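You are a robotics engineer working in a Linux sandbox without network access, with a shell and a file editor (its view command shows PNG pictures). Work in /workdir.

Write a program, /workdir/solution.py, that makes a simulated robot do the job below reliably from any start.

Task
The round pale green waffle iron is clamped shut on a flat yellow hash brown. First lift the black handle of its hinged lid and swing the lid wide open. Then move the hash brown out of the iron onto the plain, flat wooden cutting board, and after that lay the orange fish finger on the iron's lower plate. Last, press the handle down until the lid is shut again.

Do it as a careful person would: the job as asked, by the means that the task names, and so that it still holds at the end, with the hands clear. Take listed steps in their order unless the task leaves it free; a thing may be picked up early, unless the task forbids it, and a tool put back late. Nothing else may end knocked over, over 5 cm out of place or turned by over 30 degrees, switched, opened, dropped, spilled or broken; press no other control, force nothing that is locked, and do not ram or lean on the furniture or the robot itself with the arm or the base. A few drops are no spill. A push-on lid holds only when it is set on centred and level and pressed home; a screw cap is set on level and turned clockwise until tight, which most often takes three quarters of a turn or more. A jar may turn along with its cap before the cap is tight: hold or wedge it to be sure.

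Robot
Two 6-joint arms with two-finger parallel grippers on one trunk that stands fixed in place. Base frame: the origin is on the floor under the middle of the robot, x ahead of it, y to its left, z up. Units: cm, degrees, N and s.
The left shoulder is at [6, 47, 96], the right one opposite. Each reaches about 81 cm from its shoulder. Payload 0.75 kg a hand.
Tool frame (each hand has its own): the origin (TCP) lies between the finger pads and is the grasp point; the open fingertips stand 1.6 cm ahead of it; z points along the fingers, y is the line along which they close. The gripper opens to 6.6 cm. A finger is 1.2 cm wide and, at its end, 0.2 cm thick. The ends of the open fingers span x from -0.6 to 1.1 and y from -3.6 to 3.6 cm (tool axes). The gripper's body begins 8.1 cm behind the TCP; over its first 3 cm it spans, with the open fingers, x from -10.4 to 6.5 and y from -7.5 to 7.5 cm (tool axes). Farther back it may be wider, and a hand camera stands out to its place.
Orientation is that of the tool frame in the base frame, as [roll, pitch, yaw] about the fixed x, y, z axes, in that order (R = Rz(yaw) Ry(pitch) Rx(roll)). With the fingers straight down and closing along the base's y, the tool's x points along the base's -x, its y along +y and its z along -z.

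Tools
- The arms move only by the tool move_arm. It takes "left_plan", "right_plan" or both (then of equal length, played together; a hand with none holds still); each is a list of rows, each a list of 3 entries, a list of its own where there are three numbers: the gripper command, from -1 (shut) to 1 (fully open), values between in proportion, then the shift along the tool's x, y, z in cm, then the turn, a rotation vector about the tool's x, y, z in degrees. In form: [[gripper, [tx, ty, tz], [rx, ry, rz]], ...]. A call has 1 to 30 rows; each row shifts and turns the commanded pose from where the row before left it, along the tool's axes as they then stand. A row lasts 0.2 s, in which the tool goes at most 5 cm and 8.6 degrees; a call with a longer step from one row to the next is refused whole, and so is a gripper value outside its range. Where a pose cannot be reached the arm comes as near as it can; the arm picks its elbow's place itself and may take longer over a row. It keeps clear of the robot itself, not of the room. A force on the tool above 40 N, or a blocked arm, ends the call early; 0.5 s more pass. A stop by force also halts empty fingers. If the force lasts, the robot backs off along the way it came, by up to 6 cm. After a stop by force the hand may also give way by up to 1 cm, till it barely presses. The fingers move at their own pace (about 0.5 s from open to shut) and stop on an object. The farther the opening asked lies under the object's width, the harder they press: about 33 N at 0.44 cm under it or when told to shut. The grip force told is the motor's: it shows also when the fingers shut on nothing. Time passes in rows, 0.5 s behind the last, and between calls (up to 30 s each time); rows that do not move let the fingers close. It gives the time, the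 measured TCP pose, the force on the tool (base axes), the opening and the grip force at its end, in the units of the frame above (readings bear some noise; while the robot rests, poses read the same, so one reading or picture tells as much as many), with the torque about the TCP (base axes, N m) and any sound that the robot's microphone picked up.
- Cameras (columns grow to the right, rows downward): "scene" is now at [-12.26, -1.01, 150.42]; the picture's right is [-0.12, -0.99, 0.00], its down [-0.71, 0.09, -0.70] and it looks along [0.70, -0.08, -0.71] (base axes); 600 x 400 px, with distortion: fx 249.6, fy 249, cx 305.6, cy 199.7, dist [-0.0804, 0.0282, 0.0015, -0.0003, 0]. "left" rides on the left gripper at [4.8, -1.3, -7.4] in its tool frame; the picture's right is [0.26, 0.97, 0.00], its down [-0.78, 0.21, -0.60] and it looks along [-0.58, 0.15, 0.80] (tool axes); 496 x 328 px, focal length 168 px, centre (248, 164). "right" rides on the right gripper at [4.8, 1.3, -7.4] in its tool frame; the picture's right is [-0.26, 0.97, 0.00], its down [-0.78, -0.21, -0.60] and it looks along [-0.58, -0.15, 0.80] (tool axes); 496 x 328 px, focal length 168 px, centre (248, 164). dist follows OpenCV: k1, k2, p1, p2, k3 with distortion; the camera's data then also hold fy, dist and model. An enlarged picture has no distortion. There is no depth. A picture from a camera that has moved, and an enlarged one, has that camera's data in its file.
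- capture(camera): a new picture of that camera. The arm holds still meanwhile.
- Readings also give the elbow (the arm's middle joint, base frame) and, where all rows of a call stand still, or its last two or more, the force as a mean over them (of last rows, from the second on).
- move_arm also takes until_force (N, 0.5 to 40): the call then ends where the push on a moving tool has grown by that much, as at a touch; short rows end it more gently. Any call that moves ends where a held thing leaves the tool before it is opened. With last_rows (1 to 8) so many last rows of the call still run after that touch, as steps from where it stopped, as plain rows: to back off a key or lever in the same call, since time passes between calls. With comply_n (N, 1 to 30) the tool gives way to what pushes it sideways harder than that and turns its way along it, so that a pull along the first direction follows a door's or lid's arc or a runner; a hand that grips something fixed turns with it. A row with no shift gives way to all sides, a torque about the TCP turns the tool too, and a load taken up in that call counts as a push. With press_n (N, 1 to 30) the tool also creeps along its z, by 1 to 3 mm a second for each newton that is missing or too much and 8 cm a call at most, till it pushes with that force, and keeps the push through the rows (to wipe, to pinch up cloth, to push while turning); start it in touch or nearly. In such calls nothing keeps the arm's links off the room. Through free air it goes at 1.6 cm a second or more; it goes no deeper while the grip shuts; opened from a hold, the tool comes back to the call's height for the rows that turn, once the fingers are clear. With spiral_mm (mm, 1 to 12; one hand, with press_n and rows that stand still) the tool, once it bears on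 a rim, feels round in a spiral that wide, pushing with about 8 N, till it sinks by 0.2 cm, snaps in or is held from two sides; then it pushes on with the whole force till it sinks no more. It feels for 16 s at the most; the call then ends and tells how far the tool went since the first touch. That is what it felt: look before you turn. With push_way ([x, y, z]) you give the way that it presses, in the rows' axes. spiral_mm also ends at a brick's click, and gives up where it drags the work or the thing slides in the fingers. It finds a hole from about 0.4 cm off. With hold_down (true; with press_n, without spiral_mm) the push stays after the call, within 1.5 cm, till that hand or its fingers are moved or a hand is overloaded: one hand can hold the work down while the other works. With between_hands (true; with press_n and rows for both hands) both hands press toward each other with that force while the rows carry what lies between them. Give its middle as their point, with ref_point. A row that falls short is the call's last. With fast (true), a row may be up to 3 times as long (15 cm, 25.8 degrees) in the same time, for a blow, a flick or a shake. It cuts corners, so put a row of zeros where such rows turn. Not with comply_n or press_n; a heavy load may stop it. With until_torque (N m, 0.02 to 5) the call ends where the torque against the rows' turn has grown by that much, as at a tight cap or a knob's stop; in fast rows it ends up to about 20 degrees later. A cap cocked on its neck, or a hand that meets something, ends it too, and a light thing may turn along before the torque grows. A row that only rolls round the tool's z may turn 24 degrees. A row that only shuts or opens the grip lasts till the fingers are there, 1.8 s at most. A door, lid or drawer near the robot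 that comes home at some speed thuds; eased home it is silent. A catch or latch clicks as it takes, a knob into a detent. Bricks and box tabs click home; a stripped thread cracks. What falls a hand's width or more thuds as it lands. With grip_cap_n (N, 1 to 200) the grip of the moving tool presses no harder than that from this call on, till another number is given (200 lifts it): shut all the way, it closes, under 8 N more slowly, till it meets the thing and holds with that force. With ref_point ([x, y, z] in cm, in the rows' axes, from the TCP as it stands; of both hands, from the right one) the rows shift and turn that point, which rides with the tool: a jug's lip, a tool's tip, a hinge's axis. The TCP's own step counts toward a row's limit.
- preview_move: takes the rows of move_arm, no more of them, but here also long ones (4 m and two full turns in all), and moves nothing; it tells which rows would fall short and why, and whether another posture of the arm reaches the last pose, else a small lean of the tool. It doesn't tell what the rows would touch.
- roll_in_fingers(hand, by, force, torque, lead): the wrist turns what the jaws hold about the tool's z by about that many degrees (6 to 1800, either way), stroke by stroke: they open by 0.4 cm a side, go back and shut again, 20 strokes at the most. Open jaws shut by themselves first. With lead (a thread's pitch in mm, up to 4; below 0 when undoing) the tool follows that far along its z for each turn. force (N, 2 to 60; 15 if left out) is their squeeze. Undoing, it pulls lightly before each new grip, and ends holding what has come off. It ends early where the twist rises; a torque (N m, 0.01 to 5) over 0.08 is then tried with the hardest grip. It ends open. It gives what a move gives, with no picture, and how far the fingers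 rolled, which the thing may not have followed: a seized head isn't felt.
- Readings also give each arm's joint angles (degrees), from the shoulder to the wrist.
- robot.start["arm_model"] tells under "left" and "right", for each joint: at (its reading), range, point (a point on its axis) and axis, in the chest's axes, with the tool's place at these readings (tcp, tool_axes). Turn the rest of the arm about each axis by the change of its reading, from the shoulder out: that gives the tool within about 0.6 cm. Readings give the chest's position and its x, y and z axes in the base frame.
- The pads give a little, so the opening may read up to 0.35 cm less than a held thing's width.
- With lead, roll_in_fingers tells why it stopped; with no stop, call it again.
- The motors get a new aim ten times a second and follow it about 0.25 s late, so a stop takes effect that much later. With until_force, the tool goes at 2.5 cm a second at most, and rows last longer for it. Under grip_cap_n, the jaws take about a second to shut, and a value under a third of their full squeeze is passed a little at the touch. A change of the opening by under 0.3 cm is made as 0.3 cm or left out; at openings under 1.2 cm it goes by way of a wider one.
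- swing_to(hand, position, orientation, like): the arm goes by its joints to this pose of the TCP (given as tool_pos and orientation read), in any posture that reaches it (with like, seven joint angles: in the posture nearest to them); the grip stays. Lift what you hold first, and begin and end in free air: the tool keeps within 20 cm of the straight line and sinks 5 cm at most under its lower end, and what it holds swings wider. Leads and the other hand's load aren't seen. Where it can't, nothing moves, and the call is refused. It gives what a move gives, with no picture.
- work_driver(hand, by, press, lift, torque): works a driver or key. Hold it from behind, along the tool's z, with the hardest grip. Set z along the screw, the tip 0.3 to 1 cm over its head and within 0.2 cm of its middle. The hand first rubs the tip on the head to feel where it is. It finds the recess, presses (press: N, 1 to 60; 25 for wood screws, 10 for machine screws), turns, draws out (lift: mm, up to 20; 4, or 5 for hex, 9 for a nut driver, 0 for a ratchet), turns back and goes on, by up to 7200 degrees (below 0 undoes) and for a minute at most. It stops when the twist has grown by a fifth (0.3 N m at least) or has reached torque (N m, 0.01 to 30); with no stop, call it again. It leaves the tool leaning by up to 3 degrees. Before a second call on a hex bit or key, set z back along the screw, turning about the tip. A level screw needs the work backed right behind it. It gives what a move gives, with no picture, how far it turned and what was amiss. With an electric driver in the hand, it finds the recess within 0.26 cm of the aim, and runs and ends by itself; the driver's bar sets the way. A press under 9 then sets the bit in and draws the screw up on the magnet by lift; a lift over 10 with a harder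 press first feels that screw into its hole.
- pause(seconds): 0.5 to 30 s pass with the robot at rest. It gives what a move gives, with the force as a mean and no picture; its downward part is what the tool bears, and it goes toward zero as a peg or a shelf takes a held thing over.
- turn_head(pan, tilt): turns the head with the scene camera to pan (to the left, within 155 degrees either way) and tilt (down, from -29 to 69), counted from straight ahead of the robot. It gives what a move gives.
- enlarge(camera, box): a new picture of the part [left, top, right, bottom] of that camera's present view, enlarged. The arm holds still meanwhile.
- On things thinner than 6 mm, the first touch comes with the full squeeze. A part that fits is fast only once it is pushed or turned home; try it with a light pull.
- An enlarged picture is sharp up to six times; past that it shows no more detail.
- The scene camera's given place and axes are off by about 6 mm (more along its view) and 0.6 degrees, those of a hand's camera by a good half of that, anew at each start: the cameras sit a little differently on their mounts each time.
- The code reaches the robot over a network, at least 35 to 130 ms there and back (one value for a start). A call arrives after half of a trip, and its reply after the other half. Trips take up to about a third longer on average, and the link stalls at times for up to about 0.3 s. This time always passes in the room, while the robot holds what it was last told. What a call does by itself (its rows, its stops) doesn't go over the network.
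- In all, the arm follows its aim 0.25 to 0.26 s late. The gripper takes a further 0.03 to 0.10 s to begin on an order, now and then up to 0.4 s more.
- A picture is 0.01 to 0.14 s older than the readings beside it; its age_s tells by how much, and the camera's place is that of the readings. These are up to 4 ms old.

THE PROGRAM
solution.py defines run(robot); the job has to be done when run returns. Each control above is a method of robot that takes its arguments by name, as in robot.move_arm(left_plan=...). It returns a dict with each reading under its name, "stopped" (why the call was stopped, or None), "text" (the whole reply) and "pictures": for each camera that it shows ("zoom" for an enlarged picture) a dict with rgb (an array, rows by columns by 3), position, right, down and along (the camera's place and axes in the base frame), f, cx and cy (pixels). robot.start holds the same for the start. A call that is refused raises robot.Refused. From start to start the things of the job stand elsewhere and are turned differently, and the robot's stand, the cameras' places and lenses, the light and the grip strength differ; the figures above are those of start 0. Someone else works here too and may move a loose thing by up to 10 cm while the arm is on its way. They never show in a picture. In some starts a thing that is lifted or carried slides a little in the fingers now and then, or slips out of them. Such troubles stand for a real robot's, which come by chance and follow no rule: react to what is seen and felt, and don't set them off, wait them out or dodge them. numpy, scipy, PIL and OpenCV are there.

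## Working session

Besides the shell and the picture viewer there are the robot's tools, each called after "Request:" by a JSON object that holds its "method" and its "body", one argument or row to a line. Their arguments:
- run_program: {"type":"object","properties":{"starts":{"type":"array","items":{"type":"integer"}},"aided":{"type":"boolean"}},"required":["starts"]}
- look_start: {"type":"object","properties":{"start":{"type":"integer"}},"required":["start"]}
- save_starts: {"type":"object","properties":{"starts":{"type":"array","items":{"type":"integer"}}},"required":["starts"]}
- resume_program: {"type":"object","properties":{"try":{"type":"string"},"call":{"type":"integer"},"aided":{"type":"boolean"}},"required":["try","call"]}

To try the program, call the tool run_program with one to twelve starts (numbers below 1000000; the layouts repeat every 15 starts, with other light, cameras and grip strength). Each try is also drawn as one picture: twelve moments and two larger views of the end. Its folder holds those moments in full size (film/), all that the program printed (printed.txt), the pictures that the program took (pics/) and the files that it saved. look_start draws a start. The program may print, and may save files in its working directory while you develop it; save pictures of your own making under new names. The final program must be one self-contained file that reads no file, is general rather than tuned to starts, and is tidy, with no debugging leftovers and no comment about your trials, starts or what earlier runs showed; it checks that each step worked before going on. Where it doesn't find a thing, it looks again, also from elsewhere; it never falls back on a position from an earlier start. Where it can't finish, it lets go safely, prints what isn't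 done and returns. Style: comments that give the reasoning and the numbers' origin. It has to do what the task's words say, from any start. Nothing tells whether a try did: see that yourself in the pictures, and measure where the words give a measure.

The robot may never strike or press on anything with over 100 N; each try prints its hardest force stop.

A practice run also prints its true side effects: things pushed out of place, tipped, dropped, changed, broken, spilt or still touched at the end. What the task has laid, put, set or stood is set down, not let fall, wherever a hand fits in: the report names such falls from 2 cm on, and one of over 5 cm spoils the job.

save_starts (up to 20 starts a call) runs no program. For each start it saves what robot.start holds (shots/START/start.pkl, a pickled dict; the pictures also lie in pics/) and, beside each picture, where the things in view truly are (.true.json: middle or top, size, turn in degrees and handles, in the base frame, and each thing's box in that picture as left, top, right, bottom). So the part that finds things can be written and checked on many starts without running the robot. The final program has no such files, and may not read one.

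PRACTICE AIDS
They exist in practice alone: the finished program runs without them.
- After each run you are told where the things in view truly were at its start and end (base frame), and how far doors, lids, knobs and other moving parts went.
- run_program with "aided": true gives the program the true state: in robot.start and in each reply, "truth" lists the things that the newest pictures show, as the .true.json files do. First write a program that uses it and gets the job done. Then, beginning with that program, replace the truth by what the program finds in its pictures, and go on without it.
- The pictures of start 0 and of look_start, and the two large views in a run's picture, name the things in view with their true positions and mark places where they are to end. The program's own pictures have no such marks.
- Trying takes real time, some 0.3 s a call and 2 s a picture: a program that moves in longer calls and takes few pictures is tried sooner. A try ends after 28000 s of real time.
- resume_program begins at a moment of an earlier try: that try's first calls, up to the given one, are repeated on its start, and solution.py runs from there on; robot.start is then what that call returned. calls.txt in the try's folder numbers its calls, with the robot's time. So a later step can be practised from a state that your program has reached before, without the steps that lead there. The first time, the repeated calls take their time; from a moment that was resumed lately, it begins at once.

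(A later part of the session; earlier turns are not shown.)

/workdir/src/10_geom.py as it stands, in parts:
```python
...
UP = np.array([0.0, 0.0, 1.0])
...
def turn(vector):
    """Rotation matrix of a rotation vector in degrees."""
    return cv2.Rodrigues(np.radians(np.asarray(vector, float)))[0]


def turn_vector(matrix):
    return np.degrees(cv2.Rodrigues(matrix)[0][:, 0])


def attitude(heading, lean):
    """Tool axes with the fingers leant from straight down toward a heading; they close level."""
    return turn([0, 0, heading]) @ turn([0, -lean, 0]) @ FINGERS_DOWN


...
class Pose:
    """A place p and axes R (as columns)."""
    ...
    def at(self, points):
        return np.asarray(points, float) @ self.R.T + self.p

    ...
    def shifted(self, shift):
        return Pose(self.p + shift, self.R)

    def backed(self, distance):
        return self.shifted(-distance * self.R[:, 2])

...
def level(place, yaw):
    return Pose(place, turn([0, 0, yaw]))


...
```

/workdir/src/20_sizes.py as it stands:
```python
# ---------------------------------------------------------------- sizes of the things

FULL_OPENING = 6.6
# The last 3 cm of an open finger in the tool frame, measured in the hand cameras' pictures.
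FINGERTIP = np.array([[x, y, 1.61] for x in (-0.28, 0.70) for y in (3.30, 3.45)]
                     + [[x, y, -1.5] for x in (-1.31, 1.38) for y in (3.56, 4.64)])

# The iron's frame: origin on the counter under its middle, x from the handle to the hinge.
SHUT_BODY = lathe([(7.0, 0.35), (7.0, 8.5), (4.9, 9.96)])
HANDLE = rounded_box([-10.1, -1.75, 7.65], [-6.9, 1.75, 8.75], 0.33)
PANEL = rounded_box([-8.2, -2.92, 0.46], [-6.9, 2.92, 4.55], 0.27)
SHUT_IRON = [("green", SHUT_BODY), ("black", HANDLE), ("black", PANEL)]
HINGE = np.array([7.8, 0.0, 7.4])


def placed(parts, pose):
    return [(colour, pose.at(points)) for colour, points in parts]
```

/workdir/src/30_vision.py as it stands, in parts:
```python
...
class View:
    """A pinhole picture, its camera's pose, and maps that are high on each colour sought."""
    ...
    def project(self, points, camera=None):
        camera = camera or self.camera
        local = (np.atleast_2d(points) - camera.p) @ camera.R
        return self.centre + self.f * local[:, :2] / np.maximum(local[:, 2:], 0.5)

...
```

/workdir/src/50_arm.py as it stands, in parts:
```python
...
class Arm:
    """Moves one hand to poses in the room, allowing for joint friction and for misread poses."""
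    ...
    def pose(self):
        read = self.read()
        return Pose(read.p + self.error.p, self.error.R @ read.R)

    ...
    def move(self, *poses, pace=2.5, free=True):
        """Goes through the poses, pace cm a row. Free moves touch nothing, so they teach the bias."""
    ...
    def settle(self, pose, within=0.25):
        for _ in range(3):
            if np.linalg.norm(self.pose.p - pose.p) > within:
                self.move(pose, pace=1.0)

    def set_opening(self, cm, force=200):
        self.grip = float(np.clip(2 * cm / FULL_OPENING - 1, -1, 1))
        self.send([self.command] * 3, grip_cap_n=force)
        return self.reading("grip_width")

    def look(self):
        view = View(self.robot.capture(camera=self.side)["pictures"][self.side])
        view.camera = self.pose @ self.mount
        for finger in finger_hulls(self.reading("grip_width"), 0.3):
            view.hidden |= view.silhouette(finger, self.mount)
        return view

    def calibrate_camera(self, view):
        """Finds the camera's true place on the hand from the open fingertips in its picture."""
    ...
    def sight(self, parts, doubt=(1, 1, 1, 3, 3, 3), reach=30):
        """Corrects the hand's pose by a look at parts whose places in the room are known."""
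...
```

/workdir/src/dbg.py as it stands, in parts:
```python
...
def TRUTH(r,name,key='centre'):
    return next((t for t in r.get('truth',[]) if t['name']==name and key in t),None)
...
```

```bash
cd /workdir; cat > t1.py <<'EOF'
def run(robot):
    lid=TRUTH(robot.start,'waffle iron lid'); iron=level(np.array(lid['pivot'])-HINGE,0)
    arms={s:Arm(robot,s) for s in ('left','right')}
    for s,a in arms.items(): print(a.calibrate_camera(View(robot.start['pictures'][s])),a.mount.p)
    side='left' if iron.p[1]>0 else 'right'; a=arms[side]; sg=-1 if side=='left' else 1; b=arms['left' if side=='right' else 'right']
    def hold(ang,a0=75,a1=55):
        lid=turn([0,ang,0]); s=np.clip(ang/100,0,1)
        z=attitude(sg*(a0+(a1-a0)*s*s),70+18*s)[:,2]; n=lid[:,2]
        y=n-z*(n@z); y*=sg/np.linalg.norm(y)
        return iron@Pose(HINGE+lid@(np.array([-9.0,-sg*1.0,8.2])-HINGE),np.column_stack([np.cross(y,z),y,z]))
    G=hold(0); parts=placed(SHUT_IRON,iron)
    a.set_opening(4.0)
    a.move(G.backed(8).shifted(6*UP),G.backed(7)); a.sight(parts)
    a.move(G.backed(4),pace=1.5); a.sight(parts); a.settle(G.backed(4))
    R=attitude(-sg*66,48)@turn([0,0,-sg*40]); P=iron@Pose(np.array([-7.7,sg*2.2,4.55])-R@[0.6,0,1.6],R)
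    b.set_opening(0,5)
    b.move(P.backed(8).shifted(5*UP),P.backed(7)); b.sight(parts)
    b.move(P.backed(2).shifted(UP),pace=1.5); b.sight(parts); b.settle(P.backed(2).shifted(UP))
    b.move(P.shifted(0.7*UP),pace=0.8); b.settle(P.shifted(0.7*UP))
    b.move(P.shifted(-1*UP),pace=0.5,free=False)
    b.move(P.shifted(-3*UP),pace=0.5,free=False); b.look()
    a.move(G,pace=0.8); a.settle(G); a.look(); print('err',a.error.p,turn_vector(a.error.R))
    a.set_opening(0,25); a.look()
    c=View(robot.start['pictures']['scene'])
    def zoom(X,hw):
        u,v=c.project(X)[0]; return robot.enlarge(camera='scene',box=[int(u-hw),int(v-hw*2/3),int(u+hw),int(v+hw*2/3)])
    zoom(iron.at([-8,0,6]),60)
    last=0; held=True
    for ang in [4,8,11,14,17,20,23,26,30,40,50,60,70,80,90,95,98]:
        a.move(*[hold(x) for x in np.linspace(last,ang,4)[1:]],pace=1,free=False); last=ang
        t=TRUTH(a.reply,'waffle iron'); l=TRUTH(a.reply,'waffle iron lid')
        if t['centre'][2]>95.2 or (ang>=30 and l['now']<3):
            print('IRON LIFTS'); a.move(G,pace=0.7,free=False); a.set_opening(4); a.move(G.backed(5)); return
        if held and l['now']>5 and (ang>=23 or side=='right'):
            b.move(P.shifted(0.7*UP),P.backed(10),pace=1); held=False; b.move(b.home)
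        if ang in (30,60,98): a.look()
    a.set_opening(4.0); a.move(a.pose.backed(6)); a.look()
    a.move(Pose([35,-sg*30,115],attitude(sg*30,30)))
    zoom(iron.at([0,0,10]),75); z=zoom(iron.at([0,0,5]),50)
    for t in z['truth']:
        if 'hash' in t['name'] or 'lid' in t['name']: print(t)
EOF
cat src/10_geom.py src/20_sizes.py src/30_vision.py src/50_arm.py src/dbg.py t1.py > solution.py
```

```text
(no output)
```

Request:
{"method": "run_program", "body": {
  "starts": [0],
  "aided": true
}}

```text
start 0: the program ran to its end; ended at 71 s after 48 calls; force stops 0; side effects: waffle iron was pushed out of place; picture: runs/007_start0/film.png
truly, at the start (base frame, cm): waffle iron lid middle [46.8, 2.0, 99.5], turned to -0.0 degrees (shut 0.0, open 100.0); small wooden board top [44.0, 23.0, 92.2], turned 0.0 degrees; fish finger middle [44.1, -13.3, 91.8], turned 79.0 degrees; small wooden board middle [44.0, 23.0, 91.6], turned 0.0 degrees; juice glass middle [63.0, 59.0, 95.3], turned -90.0 degrees
truly, at the end (base frame, cm): waffle iron lid middle [58.4, 2.4, 106.3], turned to 93.9 degrees (shut 0.0, open 100.0); hash brown middle [50.5, -2.3, 96.6], turned -59.0 degrees; small wooden board top [44.0, 23.0, 92.2], turned 0.0 degrees; fish finger middle [44.1, -13.4, 91.8], turned 79.0 degrees; waffle iron top [50.3, -2.4, 95.8], turned -59.0 degrees; small wooden board middle [44.0, 23.0, 91.6], turned 0.0 degrees; walnut middle [62.8, 20.5, 92.9], turned -120.0 degrees; oak nut tray middle [65.0, 19.0, 92.5], turned -90.0 degrees; walnut middle [65.0, 16.0, 92.9], turned 0.0 degrees; walnut middle [67.2, 20.5, 92.9], turned 120.0 degrees; waffle iron middle [50.3, -2.4, 94.6], turned -59.0 degrees; waffle iron switch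 middle [42.3, -5.6, 93.6], turned to -11.0 degrees (shut -11.0, open 11.0); baking unit top drawer middle [49.5, 11.8, 77.1], slid to 0.0 (shut 0.0, open 37.0); juice glass middle [63.0, 59.0, 95.3], turned -90.0 degrees
truly, parts that move: waffle iron lid turns from 0 (shut) to 100 (open) degrees: -0 at the start, -0 to 93.9 on the way, 93.9 at the end; baking unit top drawer slides from 0 (shut) to 370 (open) mm: 0 at the start, 0 to 0 on the way, 0 at the end; waffle iron switch turns from -11 (shut) to 11 (open) degrees: -11 at the start, -11 to -11 on the way, -11 at the end
03.9 q6 32.1 lid 25.5 H[40.2, 2.0, 106.3] iron [47.0, 2.0, 94.6] -90.0 t0 
45.5 l p[ 40.41   2.9  107.13] c-r[0.37 0.   0.77] F[-14.1, 10.2, -2.1] w1.3/20.3 q4 102.5 q6 32.1 lid 28.1 H[40.6, 1.8, 107.0] iron [47.0, 1.9, 94.6] -89.0 t0 
47.9 l p[ 42.2    2.89 109.52] c-r[0.35 0.04 0.71] F[-14.9, 11.2, -2.2] w1.18/33.4 q4 98.0 q6 32.3 lid 38.8 H[42.4, 1.8, 109.5] iron [47.0, 1.9, 94.6] -90.0 t0 
49.7 l p[ 44.16   2.68 111.12] c-r[0.67 0.32 1.05] F[-14.8, 8.0, -4.3] w1.18/32.8 q4 93.6 q6 32.0 lid 46.8 H[44.5, 1.6, 111.1] iron [47.3, 1.7, 94.7] -86.0 t1 
51.7 l p[ 46.7    2.65 112.53] c-r[0.6  0.37 1.21] F[-13.6, 8.3, -4.8] w1.18/32.8 q4 88.4 q6 31.3 lid 55.3 H[47.1, 1.6, 112.6] iron [48.0, 1.5, 94.7] -80.0 t1 
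54.0 l p[ 49.67   2.72 113.63] c-r[0.34 0.31 1.3 ] F[-14.3, 9.6, -5.5] w1.18/33.2 q4 83.1 q6 30.1 lid 64.9 H[50.2, 1.7, 113.8] iron [48.8, 1.3, 94.6] -73.0 t0 
55.7 l p[ 52.66   3.01 114.47] c-r[0.2  0.04 1.09] F[-16.4, 13.3, -5.7] w1.18/33.5 q4 77.9 q6 28.6 lid 75.2 H[53.3, 2.1, 114.7] iron [49.3, 0.4, 94.6] -67.0 t0 
57.8 l p[ 55.76   3.12 114.78] c-r[ 0.02 -0.05  0.9 ] F[-16.1, 12.6, -3.5] w1.18/33.4 q4 72.6 q6 26.0 lid 85.6 H[56.5, 2.2, 115.0] iron [49.9, -1.1, 94.6] -62.0 t0 
59.2 l p[ 57.19   3.22 114.73] c-r[ 0.04 -0.14  0.81] F[-16.4, 13.2, -1.7] w1.18/33.2 q4 70.2 q6 24.9 lid 90.8 H[58.0, 2.4, 115.0] iron [50.2, -1.9, 94.7] -60.0 t1 
60.5 l p[ 58.     3.2  114.64] c-r[-0.24 -0.5   0.76] F[-14.0, 13.5, -1.2] w1.19/33.1 q4 68.7 q6 23.9 lid 93.8 H[58.9, 2.4, 114.9] iron [50.3, -2.5, 94.7] -59.0 t1 
62.6 l p[ 57.95   3.11 114.63] c-r[0. 0. 0.] F[-3.3, 1.8, -1.5] w3.98/0.0 q4 68.7 q6 23.9 lid 93.9 H[58.7, 2.5, 114.9] iron [50.3, -2.4, 94.6] -59.0 t0  left hand out of reach, approached as far as the arm can: row 1 (row 1: the arm can't take that pose from this posture; short by 0.0 cm and 3.0 degrees)
63.9 l p[ 54.32   7.71 115.49] c-r[-0.38  0.81  1.57] F[15.0, -10.3, 0.2] w3.98/0.1 q4 85.8 q6 27.9 lid 93.9 H[58.7, 2.5, 114.9] iron [50.3, -2.4, 94.6] -59.0 t0 
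70.4 l p[ 35.22  30.6  114.73] c-r[-0.1   0.48  0.47] F[9.6, -2.8, 9.3] w3.98/0.1 q4 101.2 q6 71.1 lid 93.9 H[58.7, 2.5, 114.9] iron [50.3, -2.4, 94.6] -59.0 t0 
{'name': 'waffle iron lid', 'centre': [58.4, 2.4, 106.3], 'handles': [[58.7, 2.5, 114.9]], 'moves': 'turns', 'axis': [-0.51, 0.86, 0.0], 'pivot': [57.0, 1.5, 98.4], 'now': 93.9, 'shut_open': [0.0, 100.0]}
{'name': 'hash brown', 'centre': [50.5, -2.3, 96.6], 'size': [6.2, 5.4, 1.6], 'yaw': -59.0, 'tilt': 0, 'foot_top_z': [95.8, 97.4]}
```

```bash
cd /workdir && ls && wc -l src/* t1.py && cat src/10_geom.py src/20_sizes.py
```

```text
cal_fing.py
cal_iron.py
core.py
exp_base.py
geo.py
lib.py
mont.py
pics
runs
shots
solution.py
src
start0
t1.py
tmp
vis0.py
   91 src/10_geom.py
   19 src/20_sizes.py
  140 src/30_vision.py
  148 src/50_arm.py
   26 src/dbg.py
   41 t1.py
  465 total
import cv2
import numpy as np

UP = np.array([0.0, 0.0, 1.0])
FINGERS_DOWN = np.diag([-1.0, 1.0, -1.0])


# ---------------------------------------------------------------- geometry

def turn(vector):
    """Rotation matrix of a rotation vector in degrees."""
    return cv2.Rodrigues(np.radians(np.asarray(vector, float)))[0]


def turn_vector(matrix):
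    return np.degrees(cv2.Rodrigues(matrix)[0][:, 0])


def attitude(heading, lean):
    """Tool axes with the fingers leant from straight down toward a heading; they close level."""
    return turn([0, 0, heading]) @ turn([0, -lean, 0]) @ FINGERS_DOWN


def heading_of(vector):
    return np.degrees(np.arctan2(vector[1], vector[0]))


def wrap(angle, period=360.0):
    return (angle + period / 2) % period - period / 2


class Pose:
    """A place p and axes R (as columns)."""

    def __init__(self, p, R):
        self.p, self.R = np.array(p, float), R

    def __matmul__(self, other):
        return Pose(self.at(other.p), self.R @ other.R)

    def at(self, points):
        return np.asarray(points, float) @ self.R.T + self.p

    def inverse(self):
        return Pose(-self.R.T @ self.p, self.R.T)

    def shifted(self, shift):
        return Pose(self.p + shift, self.R)

    def backed(self, distance):
        return self.shifted(-distance * self.R[:, 2])

    def toward(self, other, cm, degrees):
        """Evenly spaced poses up to the other one, no further apart than given."""
        shift, spin = other.p - self.p, turn_vector(self.R.T @ other.R)
        n = int(max(np.linalg.norm(shift) / cm, np.linalg.norm(spin) / degrees)) + 1
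        return [Pose(self.p + shift * k / n, self.R @ turn(spin * k / n)) for k in range(1, n + 1)]

    @property
    def yaw(self):
        return heading_of(self.R[:, 0])


def level(place, yaw):
    return Pose(place, turn([0, 0, yaw]))


def rounded_box(low, high, radius):
    """Points whose convex hull is a box with rounded edges."""
    ball = [[np.cos(a) * np.cos(e), np.sin(a) * np.cos(e), np.sin(e)]
            for a in np.radians(range(0, 360, 45)) for e in np.radians([-45, 0, 45])]
    ball = radius * np.array(ball + [UP, -UP])
    ends = np.array([low, high], float) + [[radius], [-radius]]
    return np.vstack([ball + [x, y, z] for x in ends[:, 0] for y in ends[:, 1] for z in ends[:, 2]])


def lathe(profile):
    """Points on level circles, one for each (radius, height)."""
    a = np.radians(np.arange(0, 360, 5))
    return np.vstack([np.column_stack([r * np.cos(a), r * np.sin(a), np.full(len(a), z)])
                      for r, z in profile])


def finger_hulls(opening, margin):
    """Both fingers with their holders in the tool frame, grown by a margin."""
    cuts = ((1.6 + margin, -0.3, 0.7, 0.2), (-3.4, -2.0, 1.9, 3.2), (-5.0, -2.0, 1.9, 3.2))
    return [np.array([[x, side * (opening / 2 + y), z] for z, x0, x1, thick in cuts
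                      for x in (x0 - margin, x1 + margin) for y in (-margin, thick + margin)])
            for side in (1, -1)]


# ---------------------------------------------------------------- sizes of the things

FULL_OPENING = 6.6
# The last 3 cm of an open finger in the tool frame, measured in the hand cameras' pictures.
FINGERTIP = np.array([[x, y, 1.61] for x in (-0.28, 0.70) for y in (3.30, 3.45)]
                     + [[x, y, -1.5] for x in (-1.31, 1.38) for y in (3.56, 4.64)])

# The iron's frame: origin on the counter under its middle, x from the handle to the hinge.
SHUT_BODY = lathe([(7.0, 0.35), (7.0, 8.5), (4.9, 9.96)])
HANDLE = rounded_box([-10.1, -1.75, 7.65], [-6.9, 1.75, 8.75], 0.33)
PANEL = rounded_box([-8.2, -2.92, 0.46], [-6.9, 2.92, 4.55], 0.27)
SHUT_IRON = [("green", SHUT_BODY), ("black", HANDLE), ("black", PANEL)]
HINGE = np.array([7.8, 0.0, 7.4])


def placed(parts, pose):
    return [(colour, pose.at(points)) for colour, points in parts]
```

```bash
cd /workdir && cat src/30_vision.py src/50_arm.py src/dbg.py t1.py
```

```text
# ---------------------------------------------------------------- pictures

class View:
    """A pinhole picture, its camera's pose, and maps that are high on each colour sought."""

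    def __init__(self, picture):
        self.f, self.centre = picture["f"], np.array([picture["cx"], picture["cy"]])
        self.camera = Pose(picture["position"],
                           np.column_stack([picture[k] for k in ("right", "down", "along")]))
        self.rgb = picture["rgb"]
        if "dist" in picture:
            lens = np.array([[self.f, 0, self.centre[0]], [0, self.f, self.centre[1]], [0, 0, 1]])
            self.rgb = cv2.undistort(self.rgb, lens, np.array(picture["dist"], float))
        r, g, b = cv2.split(cv2.GaussianBlur(self.rgb.astype(np.float32), (0, 0), 0.7))
        total = r + g + b + 40          # the 40 keeps the grain of dark pixels from passing as colour
        self.maps = {"black": -(r + g + b) / 765,
                     "green": np.clip(8 * (g - r) / total, -0.3, 0.3),
                     "yellow": 2 * (r - b) / total}
        self.hidden = np.zeros(r.shape, np.uint8)

    def project(self, points, camera=None):
        camera = camera or self.camera
        local = (np.atleast_2d(points) - camera.p) @ camera.R
        return self.centre + self.f * local[:, :2] / np.maximum(local[:, 2:], 0.5)

    def rays(self, pixels):
        flat = (np.atleast_2d(pixels) - self.centre) / self.f
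        return np.column_stack([flat, np.ones(len(flat))]) @ self.camera.R.T

    def on_level(self, pixels, z):
        rays = self.rays(pixels)
        return self.camera.p + rays * (z - self.camera.p[2]) / np.minimum(rays[:, 2:], -1e-3)

    def silhouette(self, points, camera=None, grow=0):
        mask = np.zeros_like(self.hidden)
        hull = cv2.convexHull(np.rint(self.project(points, camera)).astype(np.int32))
        cv2.fillConvexPoly(mask, hull, 1)
        if grow:
            cv2.polylines(mask, [hull], True, 1, 2 * grow + 1)
        return mask

    def outline(self, points, camera):
        """Points of a convex body, three pixels apart on its outline, with outward normals."""
        pixels = self.project(points, camera)
        a = cv2.convexHull(pixels.astype(np.float32), returnPoints=False)[:, 0]
        b = np.roll(a, -1)
        sides = pixels[b] - pixels[a]
        lengths = np.linalg.norm(sides, axis=1) + 1e-9
        run = np.r_[0, np.cumsum(lengths)]
        stations = np.arange(0, run[-1], max(3.0, run[-1] / 400))
        k = np.searchsorted(run, stations, "right") - 1
        share = ((stations - run[k]) / lengths[k])[:, None]
        normals = sides[k, ::-1] * [1, -1] / lengths[k, None]
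        return points[a[k]] * (1 - share) + points[b[k]] * share, normals

    def edges(self, colour, pixels, normals, reach):
        """Along each normal, the pixel where the colour ends, and whether it clearly does."""
        offsets = np.arange(-reach - 3, reach + 4, dtype=np.float32)
        lines = (pixels[:, None] + normals[:, None] * offsets[:, None]).astype(np.float32)
        profile = cv2.remap(self.maps[colour], lines[..., 0], lines[..., 1], cv2.INTER_LINEAR,
                            borderMode=cv2.BORDER_REPLICATE)
        drop = cv2.filter2D(profile, -1, np.array([[1, 2, 0, -2, -1]], np.float32) / 3)
        nearness = np.exp(-0.5 * (offsets / reach) ** 2) * (np.abs(offsets) <= reach)
        k, rows = np.argmax(drop * nearness, axis=1).clip(1, len(offsets) - 2), np.arange(len(pixels))
        before, peak, after = (drop[rows, k + d] for d in (-1, 0, 1))
        fine = np.clip(0.5 * (before - after) / np.minimum(before - 2 * peak + after, -1e-6), -1, 1)
        return pixels + normals * (offsets[k] + fine)[:, None], peak > 0.06

    def clear_at(self, pixels, covered):
        column, row = np.rint(pixels).astype(int).T
        rows, columns = covered.shape
        inside = (column > 2) & (column < columns - 3) & (row > 2) & (row < rows - 3)
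        return inside & (covered[row.clip(0, rows - 1), column.clip(0, columns - 1)] == 0)


def fit(view, parts, camera_of, doubt, reaches=(12, 8, 6, 4, 3, 3), start=None, counts=None):
    """Lays the outlines of convex parts, given as (colour, points), on the picture's edges.

    camera_of(x) is the camera's pose in the parts' frame for the unknowns x; doubt is how far each
    of them is expected from zero. Black parts hide what lies in their outline; counts picks the
    outline points to use. Returns x and the share of the visible outline that lies on an edge.
    """
    doubt = np.array(doubt, float)
    x = np.zeros(len(doubt)) if start is None else np.array(start, float)
    agreeing = 0.0
    for reach in reaches:
        camera = camera_of(x)
        covers = [view.silhouette(points, camera, 2) * (colour == "black") for colour, points in parts]
        found, visible = [], 0
        for i, (colour, points) in enumerate(parts):
            rim, normals = view.outline(points, camera)
            pixels = view.project(rim, camera)
            use = view.clear_at(pixels, view.hidden + sum(covers) - covers[i])
            if counts:
                use &= counts(rim)
            edges, sharp = view.edges(colour, pixels, normals, reach)
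            visible += use.sum()
            found.append([each[use & sharp] for each in (rim, normals, edges)])
        rim, normals, edges = (np.vstack(each) for each in zip(*found))
        if len(rim) < 12:
            return x, 0.0

        def misses(x):
            return ((view.project(rim, camera_of(x)) - edges) * normals).sum(axis=1)

        for _ in range(4):              # Gauss-Newton steps; stray edges get little weight
            miss = misses(x)
            slopes = np.array([misses(x + 1e-3 * e) - miss for e in np.eye(len(x))]) / 1e-3
            weighted = slopes / (1 + (4 * miss / reach) ** 2)
            x = x - np.linalg.solve(weighted @ slopes.T + np.diag(doubt ** -2),
                                    weighted @ miss + x / doubt ** 2)
        agreeing = (np.abs(misses(x)) < 1.3).sum() / visible
    return x, agreeing


def nudged(pose, x):
    """The pose shifted by x[:3] and turned in place by x[3:]."""
    return Pose(pose.p + x[:3], turn(x[3:]) @ pose.R)


def best_shift(view, parts, camera, reach):
    """The shift in pixels that lays the parts' silhouettes best on their colours."""
    blacks = sum(view.silhouette(points, camera) for colour, points in parts if colour == "black")
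    score = 0
    for colour, points in parts:
        inside = view.silhouette(points, camera)
        border = view.silhouette(points, camera, 4) - inside
        if colour != "black":
            inside, border = inside * (blacks == 0), border * (blacks == 0)
        inside = inside - cv2.erode(inside, np.ones((9, 9)))
        inside, border = inside * (view.hidden == 0), border * (view.hidden == 0)
        if inside.any() and border.any():
            stencil = (inside / inside.sum() - border / border.sum()).astype(np.float32)
            padded = cv2.copyMakeBorder(view.maps[colour], *[reach] * 4, cv2.BORDER_REPLICATE)
            score = score + cv2.matchTemplate(padded, stencil, cv2.TM_CCORR)
    if np.isscalar(score):
        return np.zeros(2)
    return np.array(cv2.minMaxLoc(score)[3], float) - reach


# ---------------------------------------------------------------- one arm

class Unfinished(Exception):
    """A step that cannot be done; the text says which."""


class Arm:
    """Moves one hand to poses in the room, allowing for joint friction and for misread poses."""

    def __init__(self, robot, side):
        self.robot, self.side, self.reply = robot, side, robot.start
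        model, chest = robot.start["arm_model"][side], np.array(robot.start["chest position"])
        self.zero, self.limits = np.array(model["at"]), np.array(model["range"])
        self.points, self.axes = np.array(model["point"]) + chest, np.array(model["axis"])
        self.tool = Pose(model["tcp"] + chest, turn(turn_vector(np.array(model["tool_axes"]).T)))
        self.shoulder = self.points[1]
        self.command = self.home = self.read()
        self.grip = 1.0
        self.way = np.zeros(7)          # the way each joint last turned: +1 or -1
        self.bias = np.zeros(7)         # what the joints rest off their command beyond lag()
        self.error = Pose(np.zeros(3), np.eye(3))    # true pose against the reading
        self.mount = self.home.inverse() @ View(robot.start["pictures"][side]).camera

    def reading(self, name):
        return self.reply[f"{self.side}_{name}"]

    def read(self):
        roll, pitch, yaw = self.reading("orientation")
        return Pose(self.reading("tool_pos"), turn([0, 0, yaw]) @ turn([0, pitch, 0]) @ turn([roll, 0, 0]))

    @property
    def pose(self):
        read = self.read()
        return Pose(read.p + self.error.p, self.error.R @ read.R)

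    def as_read(self, pose):
        return Pose(pose.p - self.error.p, self.error.R.T @ pose.R)

    def correct(self, true):
        read = self.read()
        self.error = Pose(true.p - read.p, true.R @ read.R.T)

    def forward(self, joints):
        """The tool's pose at these joint angles, and its change per degree of each."""
        link, axes, points = Pose(np.zeros(3), np.eye(3)), [], []
        for point, axis, angle in zip(self.points, self.axes, joints - self.zero):
            axes.append(link.R @ axis)
            points.append(link.at(point))
            R = turn(axis * angle)
            link = link @ Pose(point - R @ point, R)
        tool = link @ self.tool
        return tool, np.hstack([np.radians(np.cross(axes, tool.p - points)), axes]).T

    def joints_for(self, pose, near=None):
        """Joint angles for a pose as read, or None where this posture does not reach it."""
        joints = np.array(self.reading("joint angles") if near is None else near, float)
        for _ in range(40):
            tool, slopes = self.forward(joints)
            miss = np.r_[pose.p - tool.p, turn_vector(pose.R @ tool.R.T)]
            if np.abs(miss).max() < 0.005:
                return joints
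            step = np.linalg.solve(slopes.T @ slopes + 1e-5 * np.eye(7), slopes.T @ miss)
            joints = np.clip(joints + step / max(1, np.abs(step).max() / 15), *self.limits.T)
        return None

    def lag(self, pose, way):
        """Degrees that the joints rest off their command; the shoulder's grows with the reach."""
        shoulder = 0.02 * np.linalg.norm((pose.p - self.shoulder)[:2])
        return (np.array([0, shoulder, 0, 0.1, 0, 0.3, 0])
                - way * np.array([0.17, 0.88 * shoulder, 0, 0.45, 0.2, 0.2, 0.17]))

    def send(self, commands, **options):
        """Plays command poses as rows; False if the robot stopped before their end."""
        rows = []
        for target in commands:
            for step in self.command.toward(target, 4.9, 8.4):      # a row's limits
                row = self.command.inverse() @ step
                rows.append([self.grip, row.p.tolist(), turn_vector(row.R).tolist()])
                self.command = step
        for first in range(0, len(rows), 30):
            self.reply = self.robot.move_arm(**{f"{self.side}_plan": rows[first:first + 30]}, **options)
            if self.reply["stopped"] or "out of reach" in self.reply["text"]:
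                self.command = self.read()
                return False
        return True

    def move(self, *poses, pace=2.5, free=True):
        """Goes through the poses, pace cm a row. Free moves touch nothing, so they teach the bias."""
        last = self.read()
        joints = farthest = self.joints_for(last)
        commands = []
        for target in map(self.as_read, poses):
            for last in last.toward(target, pace, 2.4 * pace):
                joints = self.joints_for(last, joints)
                if joints is None:
                    raise Unfinished(f"the {self.side} arm does not reach {np.round(target.p)}")
                # A joint turns back only for 0.15 degrees or more: the swing through its dead
                # band would add more error than a smaller step removes.
                step = joints - farthest
                moves = (step * self.way > 0) | (np.abs(step) > 0.15)
                self.way = np.where(moves, np.sign(step), self.way)
                farthest = np.where(moves, joints, farthest)
                commands.append(self.forward(farthest - self.lag(last, self.way) - self.bias)[0])
        done = self.send(commands)
        if done and free:
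            self.bias += self.joints_for(self.read(), joints) - farthest
        return done

    def settle(self, pose, within=0.25):
        for _ in range(3):
            if np.linalg.norm(self.pose.p - pose.p) > within:
                self.move(pose, pace=1.0)

    def set_opening(self, cm, force=200):
        self.grip = float(np.clip(2 * cm / FULL_OPENING - 1, -1, 1))
        self.send([self.command] * 3, grip_cap_n=force)
        return self.reading("grip_width")

    def look(self):
        view = View(self.robot.capture(camera=self.side)["pictures"][self.side])
        view.camera = self.pose @ self.mount
        for finger in finger_hulls(self.reading("grip_width"), 0.3):
            view.hidden |= view.silhouette(finger, self.mount)
        return view

    def calibrate_camera(self, view):
        """Finds the camera's true place on the hand from the open fingertips in its picture."""
        parts = [("black", FINGERTIP * [1, side, 1]) for side in (1, -1)]
        x, agreeing = fit(view, parts, lambda x: nudged(self.mount, x), [0.25] * 6,
                          (18, 14, 10, 7, 5, 3, 3), counts=lambda rim: rim[:, 2] > -1.45)
        if agreeing > 0.7:
            self.mount = nudged(self.mount, x)
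        return agreeing > 0.7

    def sight(self, parts, doubt=(1, 1, 1, 3, 3, 3), reach=30):
        """Corrects the hand's pose by a look at parts whose places in the room are known."""
        view, pose = self.look(), self.pose
        middle = np.vstack([points for _, points in parts]).mean(axis=0)
        pixel = view.project(middle)
        expected, seen = view.rays(np.vstack([pixel, pixel + best_shift(view, parts, view.camera, reach)]))
        start = np.r_[(expected - seen) * ((middle - view.camera.p) @ view.camera.R[:, 2]), 0, 0, 0]
        x, agreeing = fit(view, parts, lambda x: nudged(pose, x) @ self.mount, doubt, start=start)
        DBG(view, parts, nudged(pose, x) @ self.mount, f"sight {self.side} {np.round(x, 2)} {agreeing:.2f}")
        if agreeing > 0.6:
            self.correct(nudged(pose, x))
        return agreeing > 0.6


import pickle
np.set_printoptions(precision=2, suppress=True, linewidth=200)
_N=[0]
def DBG(view, parts, camera, text):
    _N[0]+=1
    im=view.rgb[:,:,::-1].copy()
    for k,b in parts: cv2.polylines(im,[cv2.convexHull((view.project(b,camera)*16).astype(np.int32))],True,(0,0,255),1,cv2.LINE_AA,4)
    cv2.imwrite(f'dbg{_N[0]:02d}.png',im); print(f'  dbg{_N[0]:02d}',text)
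def TRUTH(r,name,key='centre'):
    return next((t for t in r.get('truth',[]) if t['name']==name and key in t),None)
def STATE(r):
    l,i=TRUTH(r,'waffle iron lid'),TRUTH(r,'waffle iron'); out=''
    if l: out+=f" lid {l['now']} H{l['handles'][0]}"
    if i: out+=f" iron {i['centre']} {i['yaw']} t{i['tilt']}"
    for n in ('hash brown','fish finger'):
        t=TRUTH(r,n)
        if t and VERB>1: out+=f" {n[0]} {t['centre']} {t.get('yaw')} t{t.get('tilt')}"
    return out
VERB=1
_send=Arm.send
def send(self,commands,**o):
    d=_send(self,commands,**o); r=self.reply
    extra=[l for l in r['text'].split('\n') if any(w in l for w in ('reach','sound','click','thud','hear'))]
    print(f"{r['t']:.1f} {self.side[0]} p{self.pose.p} c-r{self.command.p-self.read().p} F{self.reading('wrist_force')} w{self.reading('grip_width')}/{self.reading('grip_force')} q4 {self.reading('joint angles')[3]} q6 {self.reading('joint angles')[5]}{STATE(r)}",r['stopped'] or '',*extra)
    return d
Arm.send=send
def run(robot):
    lid=TRUTH(robot.start,'waffle iron lid'); iron=level(np.array(lid['pivot'])-HINGE,0)
    arms={s:Arm(robot,s) for s in ('left','right')}
    for s,a in arms.items(): print(a.calibrate_camera(View(robot.start['pictures'][s])),a.mount.p)
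    side='left' if iron.p[1]>0 else 'right'; a=arms[side]; sg=-1 if side=='left' else 1; b=arms['left' if side=='right' else 'right']
    def hold(ang,a0=75,a1=55):
        lid=turn([0,ang,0]); s=np.clip(ang/100,0,1)
        z=attitude(sg*(a0+(a1-a0)*s*s),70+18*s)[:,2]; n=lid[:,2]
        y=n-z*(n@z); y*=sg/np.linalg.norm(y)
        return iron@Pose(HINGE+lid@(np.array([-9.0,-sg*1.0,8.2])-HINGE),np.column_stack([np.cross(y,z),y,z]))
    G=hold(0); parts=placed(SHUT_IRON,iron)
    a.set_opening(4.0)
    a.move(G.backed(8).shifted(6*UP),G.backed(7)); a.sight(parts)
    a.move(G.backed(4),pace=1.5); a.sight(parts); a.settle(G.backed(4))
    R=attitude(-sg*66,48)@turn([0,0,-sg*40]); P=iron@Pose(np.array([-7.7,sg*2.2,4.55])-R@[0.6,0,1.6],R)
    b.set_opening(0,5)
    b.move(P.backed(8).shifted(5*UP),P.backed(7)); b.sight(parts)
    b.move(P.backed(2).shifted(UP),pace=1.5); b.sight(parts); b.settle(P.backed(2).shifted(UP))
    b.move(P.shifted(0.7*UP),pace=0.8); b.settle(P.shifted(0.7*UP))
    b.move(P.shifted(-1*UP),pace=0.5,free=False)
    b.move(P.shifted(-3*UP),pace=0.5,free=False); b.look()
    a.move(G,pace=0.8); a.settle(G); a.look(); print('err',a.error.p,turn_vector(a.error.R))
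    a.set_opening(0,25); a.look()
    c=View(robot.start['pictures']['scene'])
    def zoom(X,hw):
        u,v=c.project(X)[0]; return robot.enlarge(camera='scene',box=[int(u-hw),int(v-hw*2/3),int(u+hw),int(v+hw*2/3)])
    zoom(iron.at([-8,0,6]),60)
    last=0; held=True
    for ang in [4,8,11,14,17,20,23,26,30,40,50,60,70,80,90,95,98]:
        a.move(*[hold(x) for x in np.linspace(last,ang,4)[1:]],pace=1,free=False); last=ang
        t=TRUTH(a.reply,'waffle iron'); l=TRUTH(a.reply,'waffle iron lid')
        if t['centre'][2]>95.2 or (ang>=30 and l['now']<3):
            print('IRON LIFTS'); a.move(G,pace=0.7,free=False); a.set_opening(4); a.move(G.backed(5)); return
        if held and l['now']>5 and (ang>=23 or side=='right'):
            b.move(P.shifted(0.7*UP),P.backed(10),pace=1); held=False; b.move(b.home)
        if ang in (30,60,98): a.look()
    a.set_opening(4.0); a.move(a.pose.backed(6)); a.look()
    a.move(Pose([35,-sg*30,115],attitude(sg*30,30)))
    zoom(iron.at([0,0,10]),75); z=zoom(iron.at([0,0,5]),50)
    for t in z['truth']:
        if 'hash' in t['name'] or 'lid' in t['name']: print(t)
```

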